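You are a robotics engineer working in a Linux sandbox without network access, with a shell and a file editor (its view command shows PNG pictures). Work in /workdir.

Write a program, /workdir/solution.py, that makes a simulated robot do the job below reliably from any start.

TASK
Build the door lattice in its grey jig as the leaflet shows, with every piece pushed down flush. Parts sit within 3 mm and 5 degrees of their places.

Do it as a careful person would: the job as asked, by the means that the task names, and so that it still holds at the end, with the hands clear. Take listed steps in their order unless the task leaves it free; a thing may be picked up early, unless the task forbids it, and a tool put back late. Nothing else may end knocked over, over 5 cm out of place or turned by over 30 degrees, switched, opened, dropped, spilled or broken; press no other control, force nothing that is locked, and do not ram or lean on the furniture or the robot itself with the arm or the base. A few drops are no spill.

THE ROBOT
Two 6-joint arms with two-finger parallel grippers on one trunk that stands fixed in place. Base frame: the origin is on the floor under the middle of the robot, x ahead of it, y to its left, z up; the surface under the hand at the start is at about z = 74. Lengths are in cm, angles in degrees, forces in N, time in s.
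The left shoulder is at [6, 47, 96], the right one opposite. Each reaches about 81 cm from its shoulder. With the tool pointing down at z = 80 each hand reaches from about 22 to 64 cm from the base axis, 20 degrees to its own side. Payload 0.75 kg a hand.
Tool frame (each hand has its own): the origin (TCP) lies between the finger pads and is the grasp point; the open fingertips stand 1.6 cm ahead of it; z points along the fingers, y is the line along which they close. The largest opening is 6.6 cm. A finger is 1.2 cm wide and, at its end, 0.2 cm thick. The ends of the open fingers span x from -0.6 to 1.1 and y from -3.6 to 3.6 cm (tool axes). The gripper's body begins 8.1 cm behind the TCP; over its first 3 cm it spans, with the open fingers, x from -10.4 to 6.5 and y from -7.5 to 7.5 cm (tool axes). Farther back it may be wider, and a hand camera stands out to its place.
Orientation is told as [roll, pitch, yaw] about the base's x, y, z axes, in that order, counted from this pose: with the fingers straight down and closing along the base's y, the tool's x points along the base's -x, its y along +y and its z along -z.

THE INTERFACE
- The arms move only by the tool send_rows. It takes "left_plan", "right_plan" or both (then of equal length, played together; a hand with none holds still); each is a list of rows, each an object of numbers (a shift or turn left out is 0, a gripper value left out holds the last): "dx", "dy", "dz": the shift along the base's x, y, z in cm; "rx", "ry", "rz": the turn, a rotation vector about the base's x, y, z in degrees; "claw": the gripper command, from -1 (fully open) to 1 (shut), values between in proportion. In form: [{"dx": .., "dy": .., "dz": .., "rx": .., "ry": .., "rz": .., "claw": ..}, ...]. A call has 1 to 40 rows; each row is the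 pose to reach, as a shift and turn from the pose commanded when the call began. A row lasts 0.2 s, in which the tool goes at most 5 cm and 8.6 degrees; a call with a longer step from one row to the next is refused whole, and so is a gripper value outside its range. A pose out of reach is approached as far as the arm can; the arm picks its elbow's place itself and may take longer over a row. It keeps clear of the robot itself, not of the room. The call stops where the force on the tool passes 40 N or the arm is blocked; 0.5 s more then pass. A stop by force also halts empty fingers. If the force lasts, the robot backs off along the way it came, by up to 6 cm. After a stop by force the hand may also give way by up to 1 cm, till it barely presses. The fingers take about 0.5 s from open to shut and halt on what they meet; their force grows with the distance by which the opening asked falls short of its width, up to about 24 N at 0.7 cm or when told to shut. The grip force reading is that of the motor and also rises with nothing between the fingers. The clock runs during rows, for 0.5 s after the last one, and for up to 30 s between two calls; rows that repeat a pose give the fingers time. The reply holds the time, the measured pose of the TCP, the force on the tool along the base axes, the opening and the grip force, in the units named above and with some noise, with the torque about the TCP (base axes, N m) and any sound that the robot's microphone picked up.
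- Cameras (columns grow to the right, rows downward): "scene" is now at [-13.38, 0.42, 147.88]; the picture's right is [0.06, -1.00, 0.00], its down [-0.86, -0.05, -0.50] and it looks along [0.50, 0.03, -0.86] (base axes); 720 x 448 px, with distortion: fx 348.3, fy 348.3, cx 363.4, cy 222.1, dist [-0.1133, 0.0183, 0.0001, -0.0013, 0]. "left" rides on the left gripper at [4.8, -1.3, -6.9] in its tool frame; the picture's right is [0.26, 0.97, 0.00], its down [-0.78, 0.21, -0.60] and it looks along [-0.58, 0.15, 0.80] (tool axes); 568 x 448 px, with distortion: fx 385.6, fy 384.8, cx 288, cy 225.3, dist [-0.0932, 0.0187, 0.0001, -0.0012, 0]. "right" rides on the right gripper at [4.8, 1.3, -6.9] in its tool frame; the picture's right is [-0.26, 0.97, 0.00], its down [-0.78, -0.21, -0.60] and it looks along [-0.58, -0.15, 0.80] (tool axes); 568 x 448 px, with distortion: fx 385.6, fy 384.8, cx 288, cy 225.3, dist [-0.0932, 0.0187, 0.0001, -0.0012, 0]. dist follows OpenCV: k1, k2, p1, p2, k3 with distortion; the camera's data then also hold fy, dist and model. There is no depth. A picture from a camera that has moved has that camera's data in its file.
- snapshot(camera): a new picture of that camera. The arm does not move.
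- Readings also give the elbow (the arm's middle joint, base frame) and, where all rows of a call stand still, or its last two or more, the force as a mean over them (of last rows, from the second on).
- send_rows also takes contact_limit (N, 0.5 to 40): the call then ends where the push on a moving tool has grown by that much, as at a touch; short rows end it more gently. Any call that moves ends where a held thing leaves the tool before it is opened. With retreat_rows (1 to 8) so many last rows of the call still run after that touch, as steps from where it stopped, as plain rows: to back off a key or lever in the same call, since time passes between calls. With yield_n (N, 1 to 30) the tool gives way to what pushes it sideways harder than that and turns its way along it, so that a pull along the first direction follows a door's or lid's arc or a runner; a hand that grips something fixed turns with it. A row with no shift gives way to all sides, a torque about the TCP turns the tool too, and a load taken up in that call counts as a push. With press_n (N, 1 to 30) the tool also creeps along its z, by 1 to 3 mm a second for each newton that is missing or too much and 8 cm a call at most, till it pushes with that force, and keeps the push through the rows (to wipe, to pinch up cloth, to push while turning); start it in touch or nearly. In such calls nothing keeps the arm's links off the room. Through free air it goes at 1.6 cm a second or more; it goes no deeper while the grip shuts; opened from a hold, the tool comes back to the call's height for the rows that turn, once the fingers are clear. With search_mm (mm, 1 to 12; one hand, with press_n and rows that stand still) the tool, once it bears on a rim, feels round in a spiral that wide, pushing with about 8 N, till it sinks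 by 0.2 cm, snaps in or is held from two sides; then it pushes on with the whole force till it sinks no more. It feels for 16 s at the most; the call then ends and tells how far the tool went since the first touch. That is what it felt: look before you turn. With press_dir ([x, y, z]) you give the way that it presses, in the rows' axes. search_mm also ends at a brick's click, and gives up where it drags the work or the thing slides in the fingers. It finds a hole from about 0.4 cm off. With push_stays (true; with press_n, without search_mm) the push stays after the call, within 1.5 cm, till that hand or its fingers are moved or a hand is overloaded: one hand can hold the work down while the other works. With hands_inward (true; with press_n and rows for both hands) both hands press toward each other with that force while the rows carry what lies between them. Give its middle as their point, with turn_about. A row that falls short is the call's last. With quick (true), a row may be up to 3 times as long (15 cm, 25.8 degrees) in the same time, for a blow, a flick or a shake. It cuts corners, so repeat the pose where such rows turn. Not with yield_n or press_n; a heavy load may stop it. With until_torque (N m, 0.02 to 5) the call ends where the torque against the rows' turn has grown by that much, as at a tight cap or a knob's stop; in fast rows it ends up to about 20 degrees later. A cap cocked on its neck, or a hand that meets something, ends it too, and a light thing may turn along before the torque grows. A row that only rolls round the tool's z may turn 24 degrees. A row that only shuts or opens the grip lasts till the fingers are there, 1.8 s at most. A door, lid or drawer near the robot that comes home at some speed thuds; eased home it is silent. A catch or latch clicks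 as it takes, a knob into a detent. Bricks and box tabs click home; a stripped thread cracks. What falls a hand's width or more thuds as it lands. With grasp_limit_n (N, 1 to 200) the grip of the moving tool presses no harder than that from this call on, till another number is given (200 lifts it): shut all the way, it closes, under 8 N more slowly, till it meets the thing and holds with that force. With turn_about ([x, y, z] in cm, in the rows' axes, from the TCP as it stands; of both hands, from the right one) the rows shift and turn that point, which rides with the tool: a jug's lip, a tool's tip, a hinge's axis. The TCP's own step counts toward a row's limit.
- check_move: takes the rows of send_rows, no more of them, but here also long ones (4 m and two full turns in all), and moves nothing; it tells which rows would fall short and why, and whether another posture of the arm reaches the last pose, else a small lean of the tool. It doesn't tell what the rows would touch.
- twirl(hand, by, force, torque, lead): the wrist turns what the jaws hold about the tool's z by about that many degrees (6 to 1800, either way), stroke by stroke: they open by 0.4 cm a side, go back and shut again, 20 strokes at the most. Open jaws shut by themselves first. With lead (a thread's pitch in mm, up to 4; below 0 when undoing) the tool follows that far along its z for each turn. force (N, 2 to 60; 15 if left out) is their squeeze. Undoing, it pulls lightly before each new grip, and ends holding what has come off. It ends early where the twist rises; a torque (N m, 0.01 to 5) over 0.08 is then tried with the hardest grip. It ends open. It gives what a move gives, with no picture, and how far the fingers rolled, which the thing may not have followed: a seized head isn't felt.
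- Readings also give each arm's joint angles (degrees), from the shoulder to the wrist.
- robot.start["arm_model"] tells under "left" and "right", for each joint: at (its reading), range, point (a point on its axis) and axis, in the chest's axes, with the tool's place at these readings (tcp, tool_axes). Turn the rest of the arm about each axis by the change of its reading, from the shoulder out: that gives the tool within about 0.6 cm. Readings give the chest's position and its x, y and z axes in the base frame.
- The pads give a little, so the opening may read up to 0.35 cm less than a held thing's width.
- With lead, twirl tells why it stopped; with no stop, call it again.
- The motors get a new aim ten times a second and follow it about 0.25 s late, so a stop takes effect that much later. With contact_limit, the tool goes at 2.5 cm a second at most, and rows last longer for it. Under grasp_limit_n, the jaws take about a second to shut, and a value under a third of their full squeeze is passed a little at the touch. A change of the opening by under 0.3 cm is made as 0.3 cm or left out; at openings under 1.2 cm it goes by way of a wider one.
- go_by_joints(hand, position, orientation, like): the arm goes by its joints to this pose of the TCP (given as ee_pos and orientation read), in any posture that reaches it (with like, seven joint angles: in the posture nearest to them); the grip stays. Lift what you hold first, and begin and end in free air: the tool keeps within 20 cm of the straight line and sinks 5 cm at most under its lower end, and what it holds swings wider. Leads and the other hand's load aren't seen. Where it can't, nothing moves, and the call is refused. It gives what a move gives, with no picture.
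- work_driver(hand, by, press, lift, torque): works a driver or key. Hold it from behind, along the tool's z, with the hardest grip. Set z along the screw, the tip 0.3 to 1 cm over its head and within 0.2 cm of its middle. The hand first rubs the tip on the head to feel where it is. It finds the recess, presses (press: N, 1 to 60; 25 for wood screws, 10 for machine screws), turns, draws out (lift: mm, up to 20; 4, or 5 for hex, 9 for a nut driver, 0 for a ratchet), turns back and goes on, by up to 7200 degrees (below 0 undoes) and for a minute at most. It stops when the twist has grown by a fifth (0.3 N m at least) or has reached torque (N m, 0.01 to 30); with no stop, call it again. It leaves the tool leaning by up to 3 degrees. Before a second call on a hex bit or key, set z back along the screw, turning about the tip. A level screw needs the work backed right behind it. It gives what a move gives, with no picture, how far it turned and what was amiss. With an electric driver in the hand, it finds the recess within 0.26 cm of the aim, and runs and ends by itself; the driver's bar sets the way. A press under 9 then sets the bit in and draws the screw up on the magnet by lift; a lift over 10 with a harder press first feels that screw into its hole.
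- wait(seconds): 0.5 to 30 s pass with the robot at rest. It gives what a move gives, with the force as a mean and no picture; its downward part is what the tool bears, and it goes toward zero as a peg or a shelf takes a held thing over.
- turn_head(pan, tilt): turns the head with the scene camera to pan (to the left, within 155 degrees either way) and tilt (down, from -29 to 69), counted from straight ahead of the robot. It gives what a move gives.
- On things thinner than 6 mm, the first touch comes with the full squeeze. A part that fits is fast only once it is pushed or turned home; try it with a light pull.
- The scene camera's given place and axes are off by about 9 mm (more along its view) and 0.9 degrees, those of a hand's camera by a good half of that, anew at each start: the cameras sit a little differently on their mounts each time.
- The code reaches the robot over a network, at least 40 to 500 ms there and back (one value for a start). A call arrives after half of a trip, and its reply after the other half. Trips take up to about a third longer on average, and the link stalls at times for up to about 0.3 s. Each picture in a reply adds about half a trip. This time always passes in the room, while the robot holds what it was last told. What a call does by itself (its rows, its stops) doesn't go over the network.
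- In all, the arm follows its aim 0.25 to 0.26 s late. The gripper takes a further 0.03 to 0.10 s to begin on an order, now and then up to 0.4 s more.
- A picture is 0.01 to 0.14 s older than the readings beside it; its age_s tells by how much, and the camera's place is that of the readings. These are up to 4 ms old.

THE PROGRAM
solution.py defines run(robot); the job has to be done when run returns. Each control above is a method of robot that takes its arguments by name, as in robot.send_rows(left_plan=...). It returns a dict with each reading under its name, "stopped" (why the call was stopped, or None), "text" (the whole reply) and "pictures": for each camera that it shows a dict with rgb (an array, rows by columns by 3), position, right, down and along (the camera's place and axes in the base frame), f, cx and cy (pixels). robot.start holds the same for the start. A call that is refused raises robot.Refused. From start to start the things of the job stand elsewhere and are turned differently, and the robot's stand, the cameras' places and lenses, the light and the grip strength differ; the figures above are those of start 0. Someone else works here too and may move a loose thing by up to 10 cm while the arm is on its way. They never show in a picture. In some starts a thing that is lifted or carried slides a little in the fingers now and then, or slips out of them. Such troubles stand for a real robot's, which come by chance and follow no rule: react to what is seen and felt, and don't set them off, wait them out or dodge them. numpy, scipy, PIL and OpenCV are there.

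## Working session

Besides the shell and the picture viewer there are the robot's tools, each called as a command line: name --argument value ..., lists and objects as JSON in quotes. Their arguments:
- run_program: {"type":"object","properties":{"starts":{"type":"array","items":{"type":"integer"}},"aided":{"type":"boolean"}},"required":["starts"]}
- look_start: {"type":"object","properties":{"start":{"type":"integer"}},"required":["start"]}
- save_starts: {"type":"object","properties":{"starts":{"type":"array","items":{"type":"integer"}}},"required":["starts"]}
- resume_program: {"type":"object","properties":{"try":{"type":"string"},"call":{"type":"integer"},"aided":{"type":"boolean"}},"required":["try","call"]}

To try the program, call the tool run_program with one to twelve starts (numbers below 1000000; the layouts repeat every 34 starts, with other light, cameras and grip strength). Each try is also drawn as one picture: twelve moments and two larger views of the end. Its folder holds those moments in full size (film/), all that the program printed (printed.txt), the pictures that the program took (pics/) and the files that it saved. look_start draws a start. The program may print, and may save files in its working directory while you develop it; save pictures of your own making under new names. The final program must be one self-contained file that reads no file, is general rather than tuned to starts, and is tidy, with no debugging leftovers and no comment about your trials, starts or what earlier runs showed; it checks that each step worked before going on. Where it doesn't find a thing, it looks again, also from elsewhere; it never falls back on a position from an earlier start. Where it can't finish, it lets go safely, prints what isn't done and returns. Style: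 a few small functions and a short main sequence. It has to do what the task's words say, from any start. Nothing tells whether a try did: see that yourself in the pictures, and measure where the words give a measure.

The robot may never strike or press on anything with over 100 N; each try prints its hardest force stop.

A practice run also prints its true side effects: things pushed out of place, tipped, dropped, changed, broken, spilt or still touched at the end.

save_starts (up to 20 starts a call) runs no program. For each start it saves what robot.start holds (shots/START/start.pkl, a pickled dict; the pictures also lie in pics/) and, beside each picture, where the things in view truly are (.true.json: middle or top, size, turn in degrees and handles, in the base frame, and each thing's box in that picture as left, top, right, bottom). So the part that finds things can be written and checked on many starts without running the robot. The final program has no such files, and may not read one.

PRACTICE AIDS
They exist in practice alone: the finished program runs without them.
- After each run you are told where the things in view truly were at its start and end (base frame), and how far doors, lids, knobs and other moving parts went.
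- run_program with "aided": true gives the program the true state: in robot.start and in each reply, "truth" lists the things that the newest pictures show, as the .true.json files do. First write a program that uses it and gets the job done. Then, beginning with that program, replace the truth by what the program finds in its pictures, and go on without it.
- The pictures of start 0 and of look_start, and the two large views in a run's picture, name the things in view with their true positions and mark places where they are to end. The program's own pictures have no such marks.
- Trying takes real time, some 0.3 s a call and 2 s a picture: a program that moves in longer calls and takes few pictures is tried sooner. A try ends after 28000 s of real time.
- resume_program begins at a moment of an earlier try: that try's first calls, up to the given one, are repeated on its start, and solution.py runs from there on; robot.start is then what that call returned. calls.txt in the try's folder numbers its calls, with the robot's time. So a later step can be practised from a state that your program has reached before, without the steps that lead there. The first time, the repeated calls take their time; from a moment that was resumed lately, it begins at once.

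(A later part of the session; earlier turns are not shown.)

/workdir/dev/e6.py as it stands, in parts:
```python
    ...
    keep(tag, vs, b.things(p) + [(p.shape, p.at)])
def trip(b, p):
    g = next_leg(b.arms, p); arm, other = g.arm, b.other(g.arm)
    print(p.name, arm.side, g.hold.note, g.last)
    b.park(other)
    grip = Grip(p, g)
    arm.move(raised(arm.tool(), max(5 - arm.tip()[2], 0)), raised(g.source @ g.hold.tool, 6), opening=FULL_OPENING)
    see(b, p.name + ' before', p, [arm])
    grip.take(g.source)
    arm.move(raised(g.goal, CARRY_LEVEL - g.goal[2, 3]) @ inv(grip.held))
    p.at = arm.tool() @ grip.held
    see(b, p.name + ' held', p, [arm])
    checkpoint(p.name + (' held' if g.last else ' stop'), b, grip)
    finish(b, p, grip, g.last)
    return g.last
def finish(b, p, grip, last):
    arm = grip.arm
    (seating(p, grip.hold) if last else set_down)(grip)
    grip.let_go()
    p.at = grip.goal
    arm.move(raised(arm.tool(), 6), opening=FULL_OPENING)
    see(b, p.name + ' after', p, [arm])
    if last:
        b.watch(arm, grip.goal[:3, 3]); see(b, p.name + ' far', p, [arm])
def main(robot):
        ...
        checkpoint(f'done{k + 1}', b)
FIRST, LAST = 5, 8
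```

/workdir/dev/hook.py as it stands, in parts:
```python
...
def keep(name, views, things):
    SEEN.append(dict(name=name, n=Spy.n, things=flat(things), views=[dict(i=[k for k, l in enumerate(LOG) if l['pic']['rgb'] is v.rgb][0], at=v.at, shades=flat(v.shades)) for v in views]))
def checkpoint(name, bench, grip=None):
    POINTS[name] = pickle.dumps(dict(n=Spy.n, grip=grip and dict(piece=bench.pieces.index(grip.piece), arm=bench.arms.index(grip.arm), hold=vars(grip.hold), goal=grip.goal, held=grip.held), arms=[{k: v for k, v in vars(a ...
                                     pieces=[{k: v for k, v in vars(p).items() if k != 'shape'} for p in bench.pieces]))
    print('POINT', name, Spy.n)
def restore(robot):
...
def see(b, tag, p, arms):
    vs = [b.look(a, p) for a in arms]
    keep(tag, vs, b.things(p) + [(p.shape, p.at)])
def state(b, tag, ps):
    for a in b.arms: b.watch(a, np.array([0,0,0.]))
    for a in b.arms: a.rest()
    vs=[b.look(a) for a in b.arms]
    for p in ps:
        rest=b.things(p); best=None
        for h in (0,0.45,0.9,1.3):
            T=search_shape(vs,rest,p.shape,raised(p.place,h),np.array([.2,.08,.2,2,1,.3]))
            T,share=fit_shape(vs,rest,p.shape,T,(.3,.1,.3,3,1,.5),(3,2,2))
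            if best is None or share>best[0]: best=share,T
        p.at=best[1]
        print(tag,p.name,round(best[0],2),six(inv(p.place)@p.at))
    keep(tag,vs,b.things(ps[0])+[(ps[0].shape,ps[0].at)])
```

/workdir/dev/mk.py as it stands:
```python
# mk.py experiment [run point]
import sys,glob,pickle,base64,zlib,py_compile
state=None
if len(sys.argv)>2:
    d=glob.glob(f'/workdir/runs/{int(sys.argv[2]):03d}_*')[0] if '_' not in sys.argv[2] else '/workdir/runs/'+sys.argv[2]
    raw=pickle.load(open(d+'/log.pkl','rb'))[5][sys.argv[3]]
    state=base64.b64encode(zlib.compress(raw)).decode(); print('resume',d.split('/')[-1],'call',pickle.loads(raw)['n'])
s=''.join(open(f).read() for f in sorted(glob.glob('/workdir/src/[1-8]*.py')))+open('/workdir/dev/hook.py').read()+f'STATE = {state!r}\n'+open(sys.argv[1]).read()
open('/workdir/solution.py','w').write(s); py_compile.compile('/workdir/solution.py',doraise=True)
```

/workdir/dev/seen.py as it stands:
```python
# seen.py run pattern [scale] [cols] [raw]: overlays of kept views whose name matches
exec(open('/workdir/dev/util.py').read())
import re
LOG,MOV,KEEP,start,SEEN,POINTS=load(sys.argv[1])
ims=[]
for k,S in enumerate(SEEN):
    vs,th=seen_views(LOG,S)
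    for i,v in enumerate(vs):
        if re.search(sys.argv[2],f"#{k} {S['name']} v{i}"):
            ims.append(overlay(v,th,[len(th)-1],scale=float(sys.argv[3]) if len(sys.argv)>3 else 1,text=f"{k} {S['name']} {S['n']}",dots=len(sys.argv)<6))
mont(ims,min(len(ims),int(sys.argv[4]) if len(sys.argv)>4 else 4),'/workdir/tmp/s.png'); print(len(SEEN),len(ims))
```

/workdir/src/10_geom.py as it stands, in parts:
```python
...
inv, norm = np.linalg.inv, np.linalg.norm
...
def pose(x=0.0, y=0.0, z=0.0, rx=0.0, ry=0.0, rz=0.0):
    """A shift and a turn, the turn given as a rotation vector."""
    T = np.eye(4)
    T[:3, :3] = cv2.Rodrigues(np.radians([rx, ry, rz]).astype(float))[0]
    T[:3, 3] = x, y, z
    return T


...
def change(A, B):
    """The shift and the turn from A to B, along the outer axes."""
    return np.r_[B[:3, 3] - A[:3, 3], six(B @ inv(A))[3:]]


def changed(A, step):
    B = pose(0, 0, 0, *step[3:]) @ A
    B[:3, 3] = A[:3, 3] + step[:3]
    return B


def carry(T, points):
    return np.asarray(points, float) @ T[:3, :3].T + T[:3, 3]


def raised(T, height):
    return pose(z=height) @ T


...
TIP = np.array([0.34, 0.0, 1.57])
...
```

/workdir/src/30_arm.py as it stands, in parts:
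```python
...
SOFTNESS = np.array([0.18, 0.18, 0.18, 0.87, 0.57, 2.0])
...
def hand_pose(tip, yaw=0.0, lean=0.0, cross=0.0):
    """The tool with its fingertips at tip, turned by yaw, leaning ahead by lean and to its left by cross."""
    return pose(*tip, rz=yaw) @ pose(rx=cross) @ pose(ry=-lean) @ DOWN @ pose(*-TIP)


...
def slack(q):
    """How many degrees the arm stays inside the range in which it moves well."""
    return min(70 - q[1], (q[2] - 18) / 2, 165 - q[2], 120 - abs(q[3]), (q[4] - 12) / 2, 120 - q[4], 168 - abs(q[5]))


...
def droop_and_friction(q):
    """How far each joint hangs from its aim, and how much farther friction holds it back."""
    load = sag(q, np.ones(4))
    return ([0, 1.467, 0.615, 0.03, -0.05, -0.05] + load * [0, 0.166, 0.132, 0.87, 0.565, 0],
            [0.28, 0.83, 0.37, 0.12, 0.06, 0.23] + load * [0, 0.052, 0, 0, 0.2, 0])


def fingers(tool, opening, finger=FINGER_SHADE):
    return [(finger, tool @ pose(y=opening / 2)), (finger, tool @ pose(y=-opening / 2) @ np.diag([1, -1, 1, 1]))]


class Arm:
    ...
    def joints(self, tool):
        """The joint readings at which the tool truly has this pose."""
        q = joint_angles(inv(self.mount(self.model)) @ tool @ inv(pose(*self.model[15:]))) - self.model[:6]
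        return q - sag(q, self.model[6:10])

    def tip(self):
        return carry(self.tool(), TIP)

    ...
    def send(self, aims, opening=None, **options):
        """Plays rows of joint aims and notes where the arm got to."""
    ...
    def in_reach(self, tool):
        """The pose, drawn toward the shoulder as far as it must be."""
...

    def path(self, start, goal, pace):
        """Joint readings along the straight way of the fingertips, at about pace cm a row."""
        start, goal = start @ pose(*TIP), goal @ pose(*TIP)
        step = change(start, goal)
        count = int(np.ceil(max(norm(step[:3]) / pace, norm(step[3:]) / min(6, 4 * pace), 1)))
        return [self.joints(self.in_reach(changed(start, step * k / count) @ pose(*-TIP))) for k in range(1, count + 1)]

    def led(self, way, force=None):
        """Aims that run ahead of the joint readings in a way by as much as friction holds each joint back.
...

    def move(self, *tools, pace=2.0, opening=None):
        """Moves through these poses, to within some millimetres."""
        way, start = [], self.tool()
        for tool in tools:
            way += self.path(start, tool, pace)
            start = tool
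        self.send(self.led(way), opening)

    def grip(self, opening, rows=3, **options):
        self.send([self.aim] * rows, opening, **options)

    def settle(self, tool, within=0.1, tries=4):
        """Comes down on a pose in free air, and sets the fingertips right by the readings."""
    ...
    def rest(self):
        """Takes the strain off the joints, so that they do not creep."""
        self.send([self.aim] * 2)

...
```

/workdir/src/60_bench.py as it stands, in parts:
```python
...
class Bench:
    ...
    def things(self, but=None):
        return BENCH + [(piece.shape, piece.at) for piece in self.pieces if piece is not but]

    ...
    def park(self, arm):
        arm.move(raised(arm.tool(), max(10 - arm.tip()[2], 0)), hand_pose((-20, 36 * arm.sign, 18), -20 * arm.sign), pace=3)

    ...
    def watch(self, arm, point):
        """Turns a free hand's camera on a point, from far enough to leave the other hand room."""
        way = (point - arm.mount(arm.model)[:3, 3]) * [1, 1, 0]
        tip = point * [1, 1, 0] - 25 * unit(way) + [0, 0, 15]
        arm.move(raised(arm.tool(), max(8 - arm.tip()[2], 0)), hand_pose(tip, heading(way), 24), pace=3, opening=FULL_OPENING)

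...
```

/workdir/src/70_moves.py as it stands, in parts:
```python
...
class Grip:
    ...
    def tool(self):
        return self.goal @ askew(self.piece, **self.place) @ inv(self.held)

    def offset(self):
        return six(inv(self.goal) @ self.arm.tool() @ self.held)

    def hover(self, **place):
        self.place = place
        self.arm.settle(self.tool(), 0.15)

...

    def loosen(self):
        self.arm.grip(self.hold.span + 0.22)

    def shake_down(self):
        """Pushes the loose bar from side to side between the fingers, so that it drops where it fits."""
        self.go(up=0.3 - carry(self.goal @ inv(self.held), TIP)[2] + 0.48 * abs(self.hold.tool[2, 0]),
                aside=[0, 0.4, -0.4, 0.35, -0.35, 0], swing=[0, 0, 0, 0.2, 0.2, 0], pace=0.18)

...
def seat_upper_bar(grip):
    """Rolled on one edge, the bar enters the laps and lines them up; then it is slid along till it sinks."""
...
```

resume_program --try "025_start0" --call 522

```text
start 0: the program ran to its end; ended at 1162 s after 24 calls; force stops 0; side effects: none; picture: runs/026_start0/film.png
truly, at the start (base frame, cm): 
truly, at the end (base frame, cm): 
(-13, -11, 2.6) 16.238534761710678
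    look right 0.82 [-0.01 -0.02 -0.01  0.01 -0.06 -0.05]
(-13, -12.5, 2.0) 14.614601316935122
    look right 0.73 [ 0.02 -0.01  0.01  0.08 -0.22 -0.04]
(-6, -12.5, 2.4) 17.28328689216874
    look right 0.84 [ 0.06 -0.01  0.01 -0.07 -0.2  -0.03]
(1, -12.5, 2.4) 17.962351267024616
    look right 0.81 [ 0.04 -0.01 -0.01 -0.03 -0.16 -0.03]
(7, -12.5, 2.4) 11.709965191238407
    look right 0.69 [ 0.02 -0.   -0.01  0.04 -0.17  0.  ]
(-12, -5, 2.6) 16.337424316524174
    look right 0.78 [ 0.01 -0.03 -0.03  0.07 -0.15 -0.07]
(-12, 2, 2.6) 11.923429661305157
    look right 0.74 [-0.02 -0.02 -0.03  0.11 -0.05 -0.01]
(-12, 9, 2.6) 7.613832037166285
    look right 0.64 [ 0.05 -0.01 -0.06  0.03 -0.21 -0.07]
```

```bash
cd /workdir && python3 dev/seen.py 26 '#[0-5] ' 1.3 3 raw
```

```text
8 6
```

View /workdir/tmp/s.png

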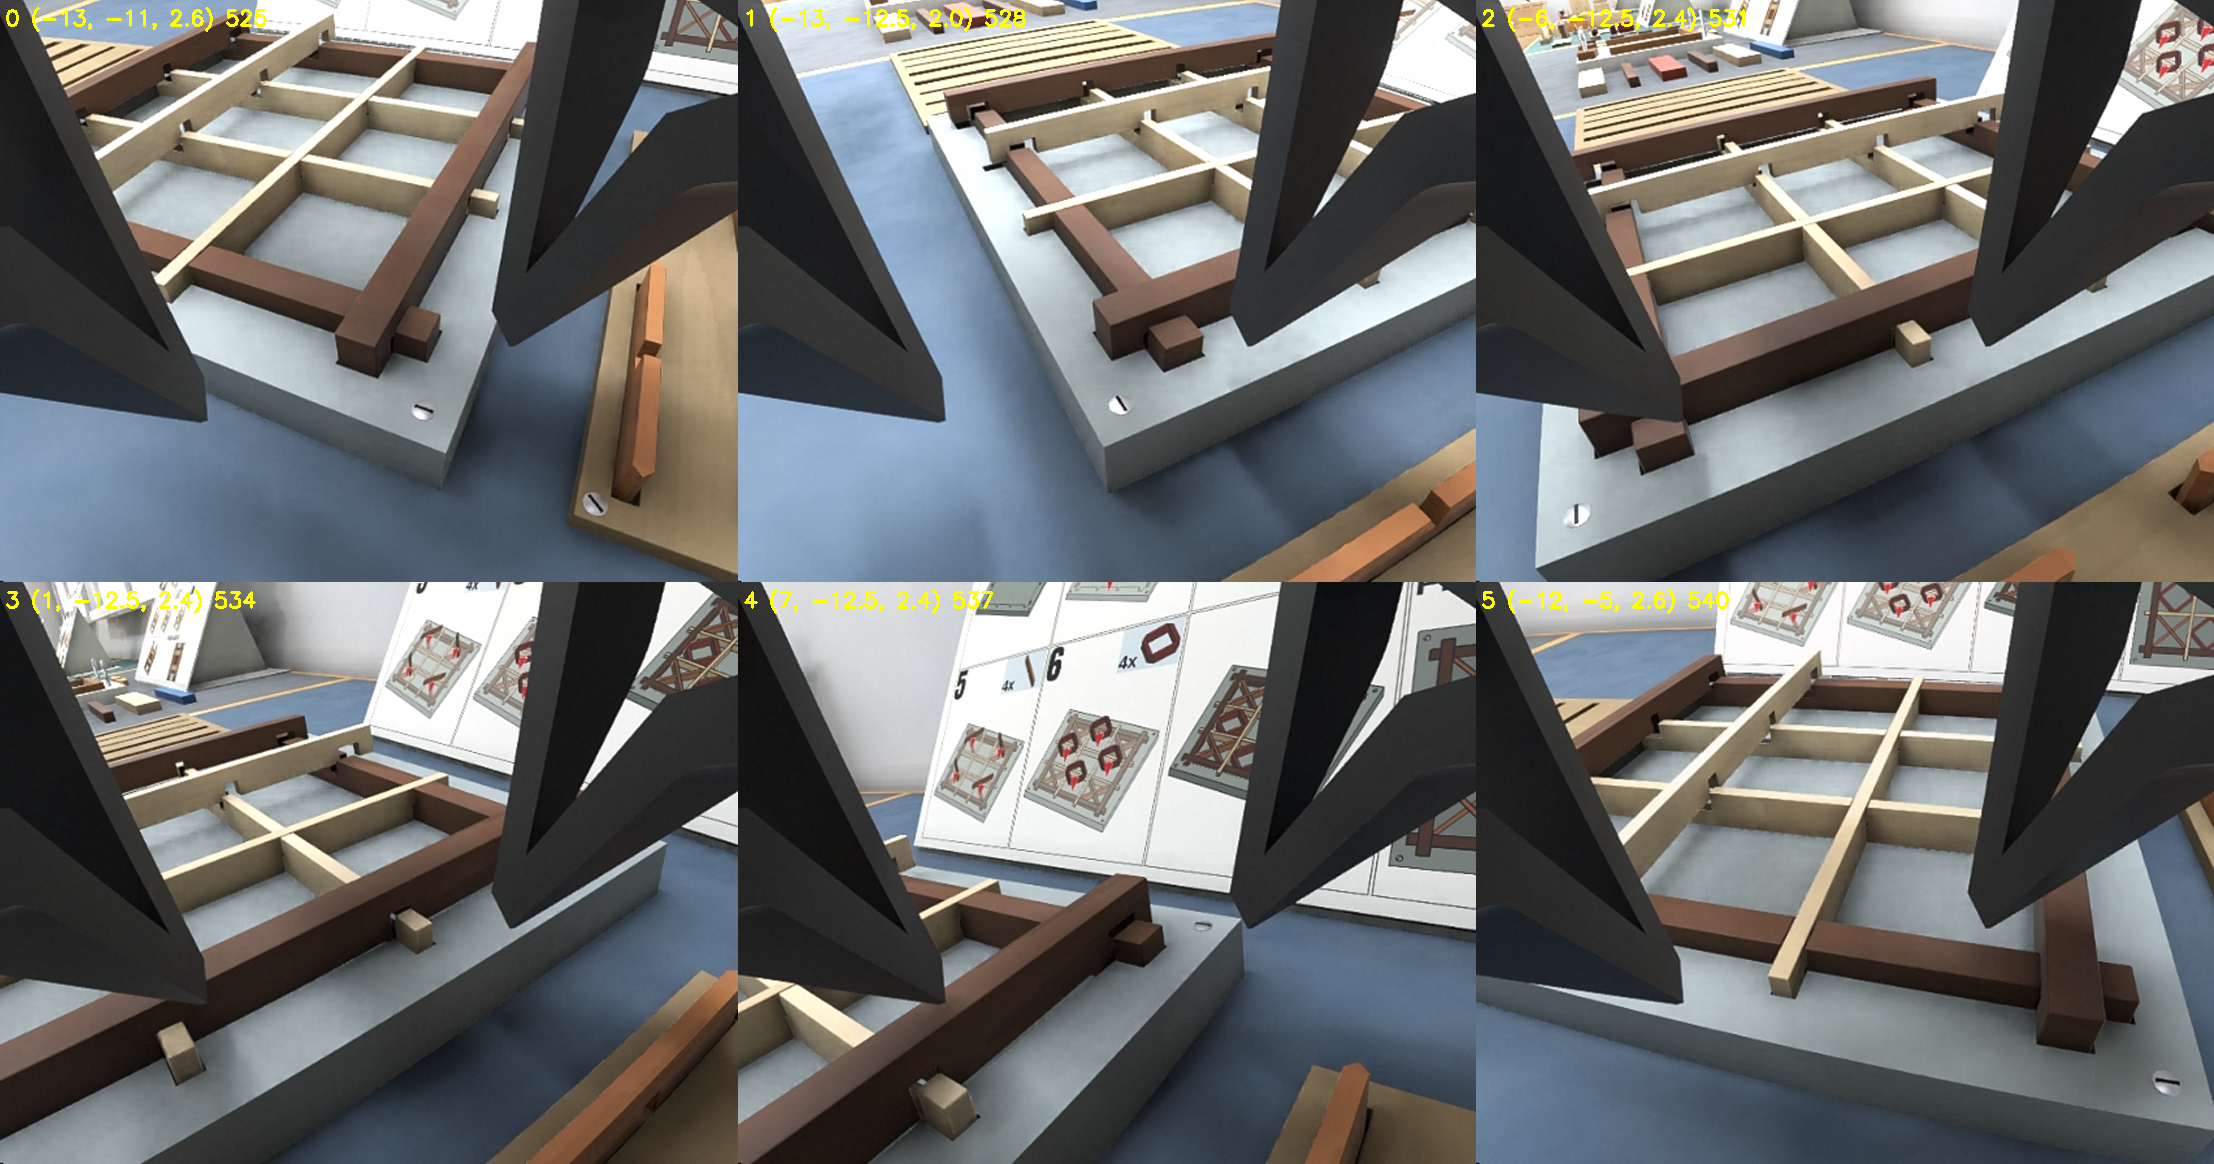

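```bash
cd /workdir && cat >> dev/hook.py <<'EOF'
def press(arm,x,y,yaw,lean,forces=(0,5,10,15,20,25),top=1.6,side=(0,0)):
    at=lambda z: hand_pose((x,y,z),yaw,lean)@pose(x=-0.48*min(lean/10,1))
    pt=lambda: carry(arm.tool(),TIP+[0.48*min(lean/10,1),0,0])
    arm.move(raised(arm.tool(),max(4-arm.tip()[2],0)),at(4),opening=0)
    arm.settle(at(top+.6),0.1)
    arm.move(at(top),pace=0.1)
    out=[]
    for F in forces:
        z=pt()[2]
        try: arm.send(arm.led([arm.joints(at(z-0.05))]*5,np.array([*(np.multiply(side,F)),-F])))
        except Trouble as e: print(e); break
        out.append(pt()-[x,y,0])
    print('press',x,y,'slack',round(slack(arm.joints(at(1.5)))),'z',np.array(out)[:,2],'xy',out[-1][:2])
    arm.move(at(4),pace=0.5)
EOF
cat > dev/e9.py <<'EOF'
def main(robot):
    b = restore(robot)
    ups=b.pieces[4:8]
    arm=b.arms[1]
    for x,y,yaw,lean in ((3.3,-10.2,40,15),(10.2,-10.2,30,30),(-3.3,-10.2,60,0),(-10.2,-10.2,60,0)):
        press(arm,x,y,yaw,lean)
    for a in b.arms: b.park(a)
    state(b,'second',ups)
    checkpoint('pressed',b)
EOF
python3 dev/mk.py dev/e9.py 25 pressed; grep -n "bar 5\|go \|POINT" runs/022_start0/printed.txt | head -60; echo; grep -n "bar \|go \|POINT" runs/019_start0/printed.txt | head -60
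```

```text
resume 025_start0 call 522
5:      go up=1.4 [0.  0.  1.5] -> [-0.37  0.04  1.39 -9.87  0.07 -0.14]
6:      go aside=0.15 [0.  2.  1.5] -> [-0.43  0.16  1.27 -9.96  0.24  0.05]
7:      go roll=0 up=1.1 [0. 1. 2.] -> [-0.46  0.04  1.27  0.02  0.07 -0.15]
8:      go up=0.8 aside=[ 0.   -0.35  0.2   0.  ] [0 0 2] -> [-0.37 -0.11  1.26 -0.08 -0.32 -0.08]
9:      go up=0.6 along=[ 0.4 -0.3  0. ] [0 0 2] -> [-0.24 -0.13  1.18  0.2   0.08 -0.12]
10:      go aside=[ 0.35 -0.35  0.3  -0.3   0.  ] swing=[ 0.3 -0.3 -0.3  0.3  0. ] [0 0 2] -> [-0.22 -0.14  1.17  0.01  0.08 -0.28]
11:      go up=0.6 along=[ 0.4 -0.3  0. ] [0 0 2] -> [-0.19 -0.13  1.15  0.01  0.08 -0.19]
12:      go aside=[ 0.35 -0.35  0.3  -0.3   0.  ] swing=[ 0.3 -0.3 -0.3  0.3  0. ] [0 0 2] -> [-0.18 -0.12  1.12  0.2   0.08 -0.12]
13:      go up=0.6 along=[ 0.4 -0.3  0. ] [0 0 2] -> [-0.17 -0.12  1.1   0.11  0.08 -0.15]
14:      go aside=[ 0.35 -0.35  0.3  -0.3   0.  ] swing=[ 0.3 -0.3 -0.3  0.3  0. ] [0 0 2] -> [-0.15 -0.1   1.09  0.19 -0.03 -0.31]
15:      go up=0.6971244994447734 aside=[ 0.    0.4  -0.4   0.35 -0.35  0.  ] swing=[0.  0.  0.  0.2 0.2 0. ] [0 0 0] -> [-0.07  0.08  0.76  0.2   0.17 -0.01]
18:POINT done5 236
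25:POINT bar 6 held 249
28:      go up=1.4 [0.  0.  1.5] -> [-0.31 -0.    1.44 10.06 -0.01  0.01]
29:      go aside=-0.15 [ 0.  -2.   1.5] -> [-0.29 -0.18  1.41 10.06 -0.    0.02]
30:      go roll=0 up=1.1 [ 0. -1.  2.] -> [-0.26 -0.02  1.27  0.1   0.23 -0.18]
31:      go up=0.8 aside=[ 0.    0.35 -0.2   0.  ] [0 0 2] -> [-0.32  0.02  1.16 -0.09  0.12 -0.04]
32:      go up=0.6 along=[ 0.4 -0.3  0. ] [0 0 2] -> [-0.31  0.03  1.19  0.1   0.32 -0.08]
33:      go aside=[ 0.35 -0.35  0.3  -0.3   0.  ] swing=[ 0.3 -0.3 -0.3  0.3  0. ] [0 0 2] -> [-0.29  0.06  1.2   0.66  0.63 -0.15]
34:      go up=0.6 along=[ 0.4 -0.3  0. ] [0 0 2] -> [-0.27  0.04  1.16  0.47  0.22  0.09]
35:      go aside=[ 0.35 -0.35  0.3  -0.3   0.  ] swing=[ 0.3 -0.3 -0.3  0.3  0. ] [0 0 2] -> [-0.27  0.06  1.19  0.2   0.53 -0.1 ]
36:      go up=0.6 along=[ 0.4 -0.3  0. ] [0 0 2] -> [-0.29  0.05  1.17  0.28  0.42  0.06]
37:      go aside=[ 0.35 -0.35  0.3  -0.3   0.  ] swing=[ 0.3 -0.3 -0.3  0.3  0. ] [0 0 2] -> [-0.26  0.05  1.17  0.56  0.52 -0.02]
38:      go up=0.7109919418233752 aside=[ 0.    0.4  -0.4   0.35 -0.35  0.  ] swing=[0.  0.  0.  0.2 0.2 0. ] [0 0 0] -> [-0.03 -0.1   0.67 -0.38 -0.17  0.09]
41:POINT done6 271
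48:POINT bar 7 stop 284
50:      go up=-0.15 [0 0 0] -> [ 0.06  0.04  0.08  0.31 -0.22 -0.2 ]
58:POINT bar 7 held 304
63:      go up=1.4 [0.  0.  1.5] -> [ 0.64  0.78  1.65 10.05 -0.04 -0.09]
64:      go aside=-0.15 [ 0.  -2.   1.5] -> [ 0.52  0.64  1.65  9.86  0.15 -0.14]
65:      go roll=0 up=1.1 [ 0. -1.  2.] -> [-0.1  -0.2   0.88  0.6  -0.39  0.01]
66:      go up=0.8 aside=[ 0.    0.35 -0.2   0.  ] [0 0 2] -> [-0.09 -0.2   0.93  0.12 -0.06  0.13]
67:      go up=0.6 along=[ 0.4 -0.3  0. ] [0 0 2] -> [-0.03 -0.05  0.91  0.24  0.13 -0.13]
68:      go aside=[ 0.35 -0.35  0.3  -0.3   0.  ] swing=[ 0.3 -0.3 -0.3  0.3  0. ] [0 0 2] -> [-0.05 -0.05  0.88 -0.04  0.14 -0.38]
69:      go up=0.6 along=[ 0.4 -0.3  0. ] [0 0 2] -> [-0.05 -0.05  0.85  0.24 -0.07 -0.2 ]
70:      go aside=[ 0.35 -0.35  0.3  -0.3   0.  ] swing=[ 0.3 -0.3 -0.3  0.3  0. ] [0 0 2] -> [-0.03 -0.03  0.89 -0.23  0.26 -0.27]
71:      go up=0.6 along=[ 0.4 -0.3  0. ] [0 0 2] -> [-0.05 -0.04  0.83  0.14 -0.06 -0.2 ]
72:      go aside=[ 0.35 -0.35  0.3  -0.3   0.  ] swing=[ 0.3 -0.3 -0.3  0.3  0. ] [0 0 2] -> [-0.04 -0.04  0.83 -0.25  0.06 -0.16]
73:      go up=0.6033822250399558 aside=[ 0.    0.4  -0.4   0.35 -0.35  0.  ] swing=[0.  0.  0.  0.2 0.2 0. ] [0 0 0] -> [-0.09 -0.03  0.61 -0.04  0.25 -0.31]
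76:POINT done7 328
83:POINT bar 8 stop 341
85:      go up=-0.15 [0 0 0] -> [-0.    0.    0.03  0.21  0.1  -0.11]
93:POINT bar 8 held 361
96:      go up=1.4 [0.  0.  1.5] -> [-0.37  0.06  1.13 -9.92  0.07 -0.02]
97:      go aside=0.15 [0.  2.  1.5] -> [ -0.33   0.13   1.22 -10.31   0.71  -0.15]
98:      go roll=0 up=1.1 [0. 1. 2.] -> [-0.34  0.06  1.06 -0.22  0.27 -0.17]
99:      go up=0.8 aside=[ 0.   -0.35  0.2   0.  ] [0 0 2] -> [-0.34  0.04  1.06  0.07  0.05 -0.05]
100:      go up=0.6 along=[ 0.4 -0.3  0. ] [0 0 2] -> [-0.03  0.02  0.86  0.07 -0.26 -0.05]
101:      go aside=[ 0.35 -0.35  0.3  -0.3   0.  ] swing=[ 0.3 -0.3 -0.3  0.3  0. ] [0 0 2] -> [ 0.01 -0.    0.85 -0.22 -0.03 -0.27]
102:      go up=0.6 along=[ 0.4 -0.3  0. ] [0 0 2] -> [ 0.03  0.02  0.86 -0.11  0.16 -0.13]
103:      go aside=[ 0.35 -0.35  0.3  -0.3   0.  ] swing=[ 0.3 -0.3 -0.3  0.3  0. ] [0 0 2] -> [ 0.04  0.05  0.85  0.07 -0.15 -0.13]
104:      go up=0.6 along=[ 0.4 -0.3  0. ] [0 0 2] -> [ 0.04  0.05  0.85 -0.11  0.06 -0.13]
105:      go aside=[ 0.35 -0.35  0.3  -0.3   0.  ] swing=[ 0.3 -0.3 -0.3  0.3  0. ] [0 0 2] -> [ 0.04  0.02  0.84 -0.21  0.07 -0.15]
106:      go up=0.5663716121890008 aside=[ 0.    0.4  -0.4   0.35 -0.35  0.  ] swing=[0.  0.  0.  0.2 0.2 0. ] [0 0 0] -> [-0.04  0.01  0.47 -0.11  0.15 -0.06]
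109:POINT done8 383

1:bar 5 left (0, 0, 0, 20, 1.2) True
7:POINT bar 5 held 212
10:      go [0.  0.  0.6] [ 0.22 -0.09  1.35 -0.19 -0.31  0.03]
11:      go [0.  0.  0.6] [ 0.23 -0.11  1.33 -0.1  -0.31 -0.04]
12:      go [0.  0.  0.6] [ 0.24 -0.09  1.32 -0.   -0.31  0.09]
13:      go [0.  0.  0.7 0.  0.7] [ 0.07 -0.1   0.77  0.01  0.08 -0.19]
16:POINT done5 226
17:bar 6 left (6.7, 0.0, 180, 20, 0.6) True
23:POINT bar 6 held 239
26:      go [0.  0.  0.6] [-0.01  0.05  0.79  0.18  0.13  0.11]
27:      go [0.   0.   0.73 0.   0.73] [ 0.07 -0.1   0.72 -0.1  -0.05 -0.18]
30:POINT done6 251
31:bar 7 left (0, 0, 0, 10, 0.6) False
37:POINT bar 7 stop 264
39:      go [ 0.    0.   -0.15] [ 0.12  0.02  0.03  0.01 -0.22 -0.06]
42:bar 7 right (5.2, 0.0, 180, 10, 0.6) True
48:POINT bar 7 held 286
51:      go [0.  0.  0.6] [-0.08  0.03  0.85 -0.34  0.36 -0.26]
52:      go [0.   0.   0.69 0.   0.69] [ 0.    0.03  0.71  0.05  0.14 -0.31]
55:POINT done7 298
56:bar 8 left (0, 0, 0, 10, 1.2) False
62:POINT bar 8 stop 311
64:      go [ 0.    0.   -0.15] [-0.   -0.01  0.01  0.02  0.19 -0.16]
67:bar 8 right (0, 0, 0, 10, 1.2) True
77:POINT bar 8 held 333
```

resume_program --try "025_start0" --call 522

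```text
start 0: the program ran to its end; ended at 1251 s after 59 calls; force stops 0; side effects: none; picture: runs/027_start0/film.png
truly, at the start (base frame, cm): 
truly, at the end (base frame, cm): 
      settle [-0.24 -0.11 -0.4 ]
      settle [0.13 0.03 0.12]
      settle [0.08 0.03 0.07]
press 3.3 -10.2 slack 8 z [1.59 1.54 1.53 1.53 1.07 0.72] xy [-0.06 -0.13]
      settle [ 0.08 -0.05  0.11]
      settle [-0.26  0.09 -0.45]
      settle [ 0.21 -0.04  0.19]
      settle [0.09 0.07 0.13]
press 10.2 -10.2 slack 4 z [0.94 0.75 0.76 0.72 0.71 0.68] xy [-0.01 -0.06]
      settle [ 0.1  -0.01  0.15]
      settle [-0.13 -0.08 -0.11]
      settle [-0.01  0.02 -0.14]
press -3.3 -10.2 slack 10 z [1.52 1.01 0.72 0.73 0.71 0.73] xy [-0.13 -0.12]
      settle [0.09 0.07 0.13]
      settle [-0.12 -0.11 -0.19]
      settle [-0.02 -0.04  0.02]
press -10.2 -10.2 slack 23 z [1.58 1.32 0.74 0.69 0.69 0.68] xy [-0.16 -0.11]
    look left 0.8 [-0.04  0.01  0.06 -0.13  0.06  0.1 ]
    look right 0.77 [-0.03  0.06 -0.03 -0.06  0.07  0.04]
second bar 5 0.81 [-0.27  0.04  1.25 -0.05  0.07 -0.22]
second bar 6 0.92 [ 0.37 -0.01  1.24 -1.78 -0.88 -0.16]
second bar 7 1.0 [ 0.01 -0.01  0.   -1.78 -0.16 -0.17]
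second bar 8 0.94 [ 0.03 -0.03 -0.01 -0.97 -0.25 -0.1 ]
POINT pressed 581
```

```bash
cd /workdir && sed -n 42,66p runs/022_start0/printed.txt; sed -n 1,30p runs/019_start0/printed.txt; grep -n "def seat_upper" -A14 runs/019_start0/solution.py 2>/dev/null; ls runs/019_start0
```

```text
bar 7 left (0, 0, 0, 10, 0.6) False
    look left 0.76 [ 0.01  0.04 -0.11  0.03  0.02  0.07]
      settle [ 0.01  0.01 -0.02]
      at grasp [ 0.02 -0.12  0.   -0.14  0.1  -0.15]
      gripped 0.53 [-0.02  0.07 -0.04 -0.06 -0.19 -0.12]
    look left 0.92 [-0.01  0.   -0.    0.03 -0.06 -0.06]
POINT bar 7 stop 284
      settle [-0.04 -0.05  0.06]
      go up=-0.15 [0 0 0] -> [ 0.06  0.04  0.08  0.31 -0.22 -0.2 ]
    look left 0.83 [-0.01  0.04  0.04 -0.02 -0.02  0.  ]
bar 7 right (5.2, 0.0, 180, 10, 0.6) True
    look right 0.77 [ 0.   -0.03 -0.01 -0.06 -0.05 -0.01]
      settle [ 0.01 -0.    0.08]
      at grasp [ 0.02 -0.04  0.08 -0.12 -0.14 -0.06]
      gripped 0.53 [-0.   -0.05  0.05  0.1  -0.04 -0.09]
    look right 0.51 [-0.02 -0.05 -0.05 -0.01  0.05  0.11]
POINT bar 7 held 304
      settle [-0.83 -0.77  0.07]
      settle [-0.94 -0.81 -0.19]
      settle [-0.77 -0.85  0.05]
      settle [-0.97 -0.8  -0.18]
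      go up=1.4 [0.  0.  1.5] -> [ 0.64  0.78  1.65 10.05 -0.04 -0.09]
      go aside=-0.15 [ 0.  -2.   1.5] -> [ 0.52  0.64  1.65  9.86  0.15 -0.14]
      go roll=0 up=1.1 [ 0. -1.  2.] -> [-0.1  -0.2   0.88  0.6  -0.39  0.01]
      go up=0.8 aside=[ 0.    0.35 -0.2   0.  ] [0 0 2] -> [-0.09 -0.2   0.93  0.12 -0.06  0.13]
bar 5 left (0, 0, 0, 20, 1.2) True
    look left 0.93 [ 0.04  0.04  0.02  0.11 -0.06  0.12]
      settle [ 0.04 -0.11  0.02]
      at grasp [-0.19  0.08 -0.08  0.35  0.47  0.  ]
      gripped 1.12 [-0.09  0.03 -0.02  0.12 -0.07 -0.38]
    look left 0.97 [ 0.04  0.03 -0.06  0.16 -0.05 -0.02]
POINT bar 5 held 212
      settle [-0.14  0.02 -0.15]
      settle [ 0.03 -0.01 -0.11]
      go [0.  0.  0.6] [ 0.22 -0.09  1.35 -0.19 -0.31  0.03]
      go [0.  0.  0.6] [ 0.23 -0.11  1.33 -0.1  -0.31 -0.04]
      go [0.  0.  0.6] [ 0.24 -0.09  1.32 -0.   -0.31  0.09]
      go [0.  0.  0.7 0.  0.7] [ 0.07 -0.1   0.77  0.01  0.08 -0.19]
    look left 0.89 [ 0.    0.04 -0.06 -0.02 -0.1  -0.05]
    look right 0.87 [-0.03  0.03 -0.02 -0.04  0.02  0.01]
POINT done5 226
bar 6 left (6.7, 0.0, 180, 20, 0.6) True
    look left 0.97 [ 0.02  0.02 -0.05  0.07  0.09  0.14]
      settle [-0.09  0.08 -0.15]
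      at grasp [ 0.06 -0.01 -0.08 -0.16 -0.13 -0.  ]
      gripped 0.53 [-0.08  0.03 -0.06 -0.05 -0.14  0.22]
    look left 0.5 [ 0.03  0.06 -0.05  0.19  0.03  0.28]
POINT bar 6 held 239
      settle [-0.15  0.08 -0.21]
      settle [ 0.05 -0.06  0.01]
      go [0.  0.  0.6] [-0.01  0.05  0.79  0.18  0.13  0.11]
      go [0.   0.   0.73 0.   0.73] [ 0.07 -0.1   0.72 -0.1  -0.05 -0.18]
    look left 0.74 [ 0.06  0.05 -0.04  0.1  -0.14 -0.07]
    look right 0.77 [-0.05  0.03 -0.   -0.   -0.02 -0.01]
POINT done6 251
924:def seat_upper_bar(grip):
925-    """The laps feel for the lower bars; then the bar is let loose to find its pockets."""
926-    grip.hover(0, (0, 1.9))
927-    for _ in range(3):
928-        if grip.go((0, (0, 1.1)), (0.55, (0, 0.9)), (-0.55, (0, 0.7)), (0.3, (0, 0.6)), (0, (0, 0.6))) < 1.0:
929-            break
930-    grip.loosen()
931-    grip.shake_down(0)
932-
933-
934-def seat_in_cell(grip):
935-    """The low end is pushed into a corner of the cell, which centres it; then the other end is lowered."""
936-    grip.hover(-0.35, (0, 1.9), (0, 2.75))
937-    grip.go((-0.35, (0, 1.05), (0, 1.9)))
938-    grip.go((0.3, (0, 1.05), (0, 1.9)))
calls.txt
film
film.png
log.pkl
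pics
printed.txt
solution.py
```

```bash
cd /workdir && python3 - <<'EOF'
import re
s=open('src/30_arm.py').read()
a=s.index("    def path(self"); b=s.index("    def move(self")
s=s[:a]+'''    def path(self, start, goal, pace, rows=1):
        """Joint readings along the straight way of the fingertips, at about pace cm a row."""
        start, goal = start @ pose(*TIP), goal @ pose(*TIP)
        step = change(start, goal)
        count = int(np.ceil(max(norm(step[:3]) / pace, norm(step[3:]) / min(6, 4 * pace), rows)))
        return [self.joints(self.in_reach(changed(start, step * k / count) @ pose(*-TIP))) for k in range(1, count + 1)]

    def led(self, way, forces=(0, 0, 0)):
        """Aims that run ahead of the joint readings in a way by as much as friction holds each joint back.

        With forces (N), they run farther ahead, so that the fingertips come to push like that."""
        droop, friction = droop_and_friction(self.q)
        aims, last = [], self.q
        lead = np.clip((self.aim - self.strain + droop - last) / friction, -1, 1)
        for q, self.strain in zip(way, np.broadcast_to(forces, (len(way), 3)) @ self.levers(way[-1]).T * SOFTNESS):
            droop, friction = droop_and_friction(q)
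            lead, last = np.clip(lead + (q - last) / 0.04, -1, 1), q
            aims.append(q + lead * friction - droop + self.strain)
        return aims

    def levers(self, q):
        """The torque on each joint for a force of 1 N at the fingertips, along each axis."""
        tips = [carry(self.tool(q + step), TIP) for step in np.r_[np.zeros((1, 6)), np.eye(6)] * np.degrees(0.001)]
        return 10 * (tips[1:] - tips[0])

'''+s[b:]
open('src/30_arm.py','w').write(s)
s=open('src/70_moves.py').read()
a=s.index("    def hover(self"); b=s.index("    def loosen(self")
s=s[:a]+'''    def height(self):
        """How far the piece stands above its goal, at the fingers."""
        spot = inv(self.held) @ pose(*TIP)
        return (self.arm.tool() @ self.held @ spot - self.goal @ spot)[2, 3]

    def force(self):
        return self.goal[:3, :3] @ [self.push['ahead'], self.push['left'], -self.push['down']]

    def hover(self, **place):
        self.place, self.push = place, dict(ahead=0, left=0, down=0)
        self.arm.settle(self.tool(), 0.15)

    def go(self, pace=0.15, **steps):
        """Steers the piece through places near its goal, and with pushes (N); gives its height."""
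        way, forces = [], []
        for values in np.broadcast(*steps.values(), [0]):
            start, force = self.tool(), self.force()
            for name, value in zip(steps, values):
                (self.push if name in self.push else self.place)[name] = value
            rows = self.arm.path(start, self.tool(), pace, 1 + norm(self.force() - force) / 3)
            way += rows
            forces += list(np.linspace(force, self.force(), len(rows) + 1)[1:])
        self.arm.send(self.arm.led(way, forces))
        print('      go', *[f'{k}={np.array(v).round(2)}' for k, v in steps.items()], '->', self.offset(), round(self.height(), 2))  # DEBUG
        return self.height()

    def work_down(self, level, tries, crosswise=True, press=3.0, more=0.0):
        """Pushes the piece down to a level; where it sticks, it is rubbed to and fro ever harder."""
        size, strokes = 0, np.array([[1, -1, 0, 0, 0], [0, 0, 1, -1, 0]] if crosswise else [[1, -1, 0], [0, 0, 0]])
        for _ in range(tries):
            before, down = self.height(), min(press + more * size, 24)
            if before < level:
                break
            self.go(up=max(before - 0.15, -0.1), down=down)
            if size:
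                rub = min(0.12 * (size + 1), 0.6) * down * strokes
                self.go(along=0.2 * strokes[0], aside=0.2 * strokes[1], ahead=rub[0], left=rub[1], pace=0.1)
            size += self.height() > before - 0.1
        return self.height() < level

    def ease(self):
        self.go(up=self.height(), ahead=0, left=0, down=0)

'''+s[b:]
a=s.index("def seat_upper_bar"); b=s.index("def seat_in_cell")
s=s[:a]+'''def seat_upper_bar(grip):
    """The laps feel for the lower bars; let loose, the bar then finds its pockets; last it is pushed home."""
    grip.hover(up=1.9)
    grip.work_down(1.0, 8, crosswise=False)
    grip.ease()
    grip.loosen()
    grip.shake_down(0.9)
    grip.arm.grip(0, rows=4, grasp_limit_n=200)
    grip.go(up=0.8)
    grip.work_down(0.15, 8, press=6, more=4)
    grip.ease()


'''+s[b:]
s=s.replace('''    def shake_down(self):''','''    def shake_down(self, up=None):''').replace("self.go(up=0.3 - carry(self.goal @ inv(self.held), TIP)[2] + 0.48 * abs(self.hold.tool[2, 0]),","self.go(up=up or 0.3 - carry(self.goal @ inv(self.held), TIP)[2] + 0.48 * abs(self.hold.tool[2, 0]),")
open('src/70_moves.py','w').write(s)
s=open('dev/e6.py').read()
s=s[s.index('def trip'):].replace('FIRST, LAST = 5, 8','FIRST, LAST = 4, 8').replace("see(b, p.name + ' far', p, [arm])","b.park(arm); state(b, p.name + ' far', [p])").replace("b.watch(arm, grip.goal[:3, 3]); ","")
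open('dev/e6.py','w').write(s)
s=open('dev/hook.py').read()
s=s.replace("    for a in b.arms: a.rest()\n","").replace("    keep(tag,vs,b.things(ps[0])","    for a in b.arms: b.park(a)\n    keep(tag,vs,b.things(ps[0])").replace("arm.send(arm.led([arm.joints(at(z-0.05))]*5,np.array([*(np.multiply(side,F)),-F])))","arm.send(arm.led([arm.joints(at(z-0.05))]*5,np.array([*(np.multiply(side,F)),-F])))")
open('dev/hook.py','w').write(s)
EOF
python3 dev/mk.py dev/e6.py 18 done4
```

```text
resume 018_start0 call 199
```

resume_program --try "018_start0" --call 199

```text
start 0: the program ran to its end; ended at 971 s after 254 calls; force stops 0; side effects: none; picture: runs/028_start0/film.png
truly, at the start (base frame, cm): 
truly, at the end (base frame, cm): 
ft=0 down=0 -> [-0.01 -0.1   0.96 -0.21  0.16 -0.36] 0.96
      go up=0.9 aside=[ 0.    0.4  -0.4   0.35 -0.35  0.  ] swing=[0.  0.  0.  0.2 0.2 0. ] -> [ 0.04  0.05  0.69  0.07 -0.16 -0.24] 0.69
      go up=0.8 -> [-0.03  0.05  0.68 -0.02 -0.18  0.13] 0.68
      go up=0.53 down=6 -> [ 0.03  0.02  0.6  -0.02 -0.07 -0.06] 0.6
      go up=0.45 down=10 -> [ 0.03  0.    0.48  0.08  0.02 -0.04] 0.48
      go along=[ 0.2 -0.2  0.   0.   0. ] aside=[ 0.   0.   0.2 -0.2  0. ] ahead=[ 2.4 -2.4  0.   0.   0. ] left=[ 0.   0.   2.4 -2.4  0. ] -> [-0.02 -0.01  0.39 -0.12  0.14 -0.17] 0.39
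      go up=0.24 down=10 -> [-0.02 -0.01  0.39  0.07 -0.08 -0.06] 0.39
      go along=[ 0.2 -0.2  0.   0.   0. ] aside=[ 0.   0.   0.2 -0.2  0. ] ahead=[ 2.4 -2.4  0.   0.   0. ] left=[ 0.   0.   2.4 -2.4  0. ] -> [-0.01 -0.01  0.38 -0.31  0.05 -0.11] 0.38
      go up=0.23 down=14 -> [-0.02 -0.01  0.39 -0.02  0.03 -0.07] 0.39
      go along=[ 0.2 -0.2  0.   0.   0. ] aside=[ 0.   0.   0.2 -0.2  0. ] ahead=[ 5.04 -5.04  0.    0.    0.  ] left=[ 0.    0.    5.04 -5.04  0.  ] -> [ 0.    0.    0.38 -0.11  0.23 -0.06] 0.38
      go up=0.23 down=18 -> [-0.02 -0.    0.4  -0.03 -0.17 -0.09] 0.4
      go along=[ 0.2 -0.2  0.   0.   0. ] aside=[ 0.   0.   0.2 -0.2  0. ] ahead=[ 8.64 -8.64  0.    0.    0.  ] left=[ 0.    0.    8.64 -8.64  0.  ] -> [-0.02 -0.01  0.37 -0.51 -0.05  0.05] 0.37
      go up=0.22 down=22 -> [-0.03 -0.01  0.39 -0.02 -0.08  0.02] 0.39
      go along=[ 0.2 -0.2  0.   0.   0. ] aside=[ 0.   0.   0.2 -0.2  0. ] ahead=[ 13.2 -13.2   0.    0.    0. ] left=[  0.    0.   13.2 -13.2   0. ] -> [-0.01  0.06  0.32 -0.52 -0.04 -0.14] 0.32
      go up=0.17 down=24 -> [-0.03  0.04  0.33  0.26 -0.09 -0.13] 0.33
      go along=[ 0.2 -0.2  0.   0.   0. ] aside=[ 0.   0.   0.2 -0.2  0. ] ahead=[ 14.4 -14.4   0.    0.    0. ] left=[  0.    0.   14.4 -14.4   0. ] -> [-0.01  0.06  0.31 -0.42 -0.15 -0.04] 0.31
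      go up=0.16 down=24 -> [-0.03  0.05  0.33  0.07  0.03 -0.15] 0.33
      go along=[ 0.2 -0.2  0.   0.   0. ] aside=[ 0.   0.   0.2 -0.2  0. ] ahead=[ 14.4 -14.4   0.    0.    0. ] left=[  0.    0.   14.4 -14.4   0. ] -> [-0.03  0.06  0.3  -0.42 -0.05 -0.13] 0.3
      go up=0.3 ahead=0 left=0 down=0 -> [-0.03 -0.01  0.46  0.08  0.13 -0.24] 0.46
    look right 0.73 [0.03 0.05 0.01 0.09 0.01 0.07]
    look left 0.66 [-0.    0.05  0.08 -0.06 -0.01  0.09]
    look right 0.75 [-0.04  0.04 -0.01 -0.07 -0.    0.05]
bar 8 far bar 8 0.87 [ 0.   -0.05  0.53 -4.27 -0.11  0.01]
POINT done8 453
```

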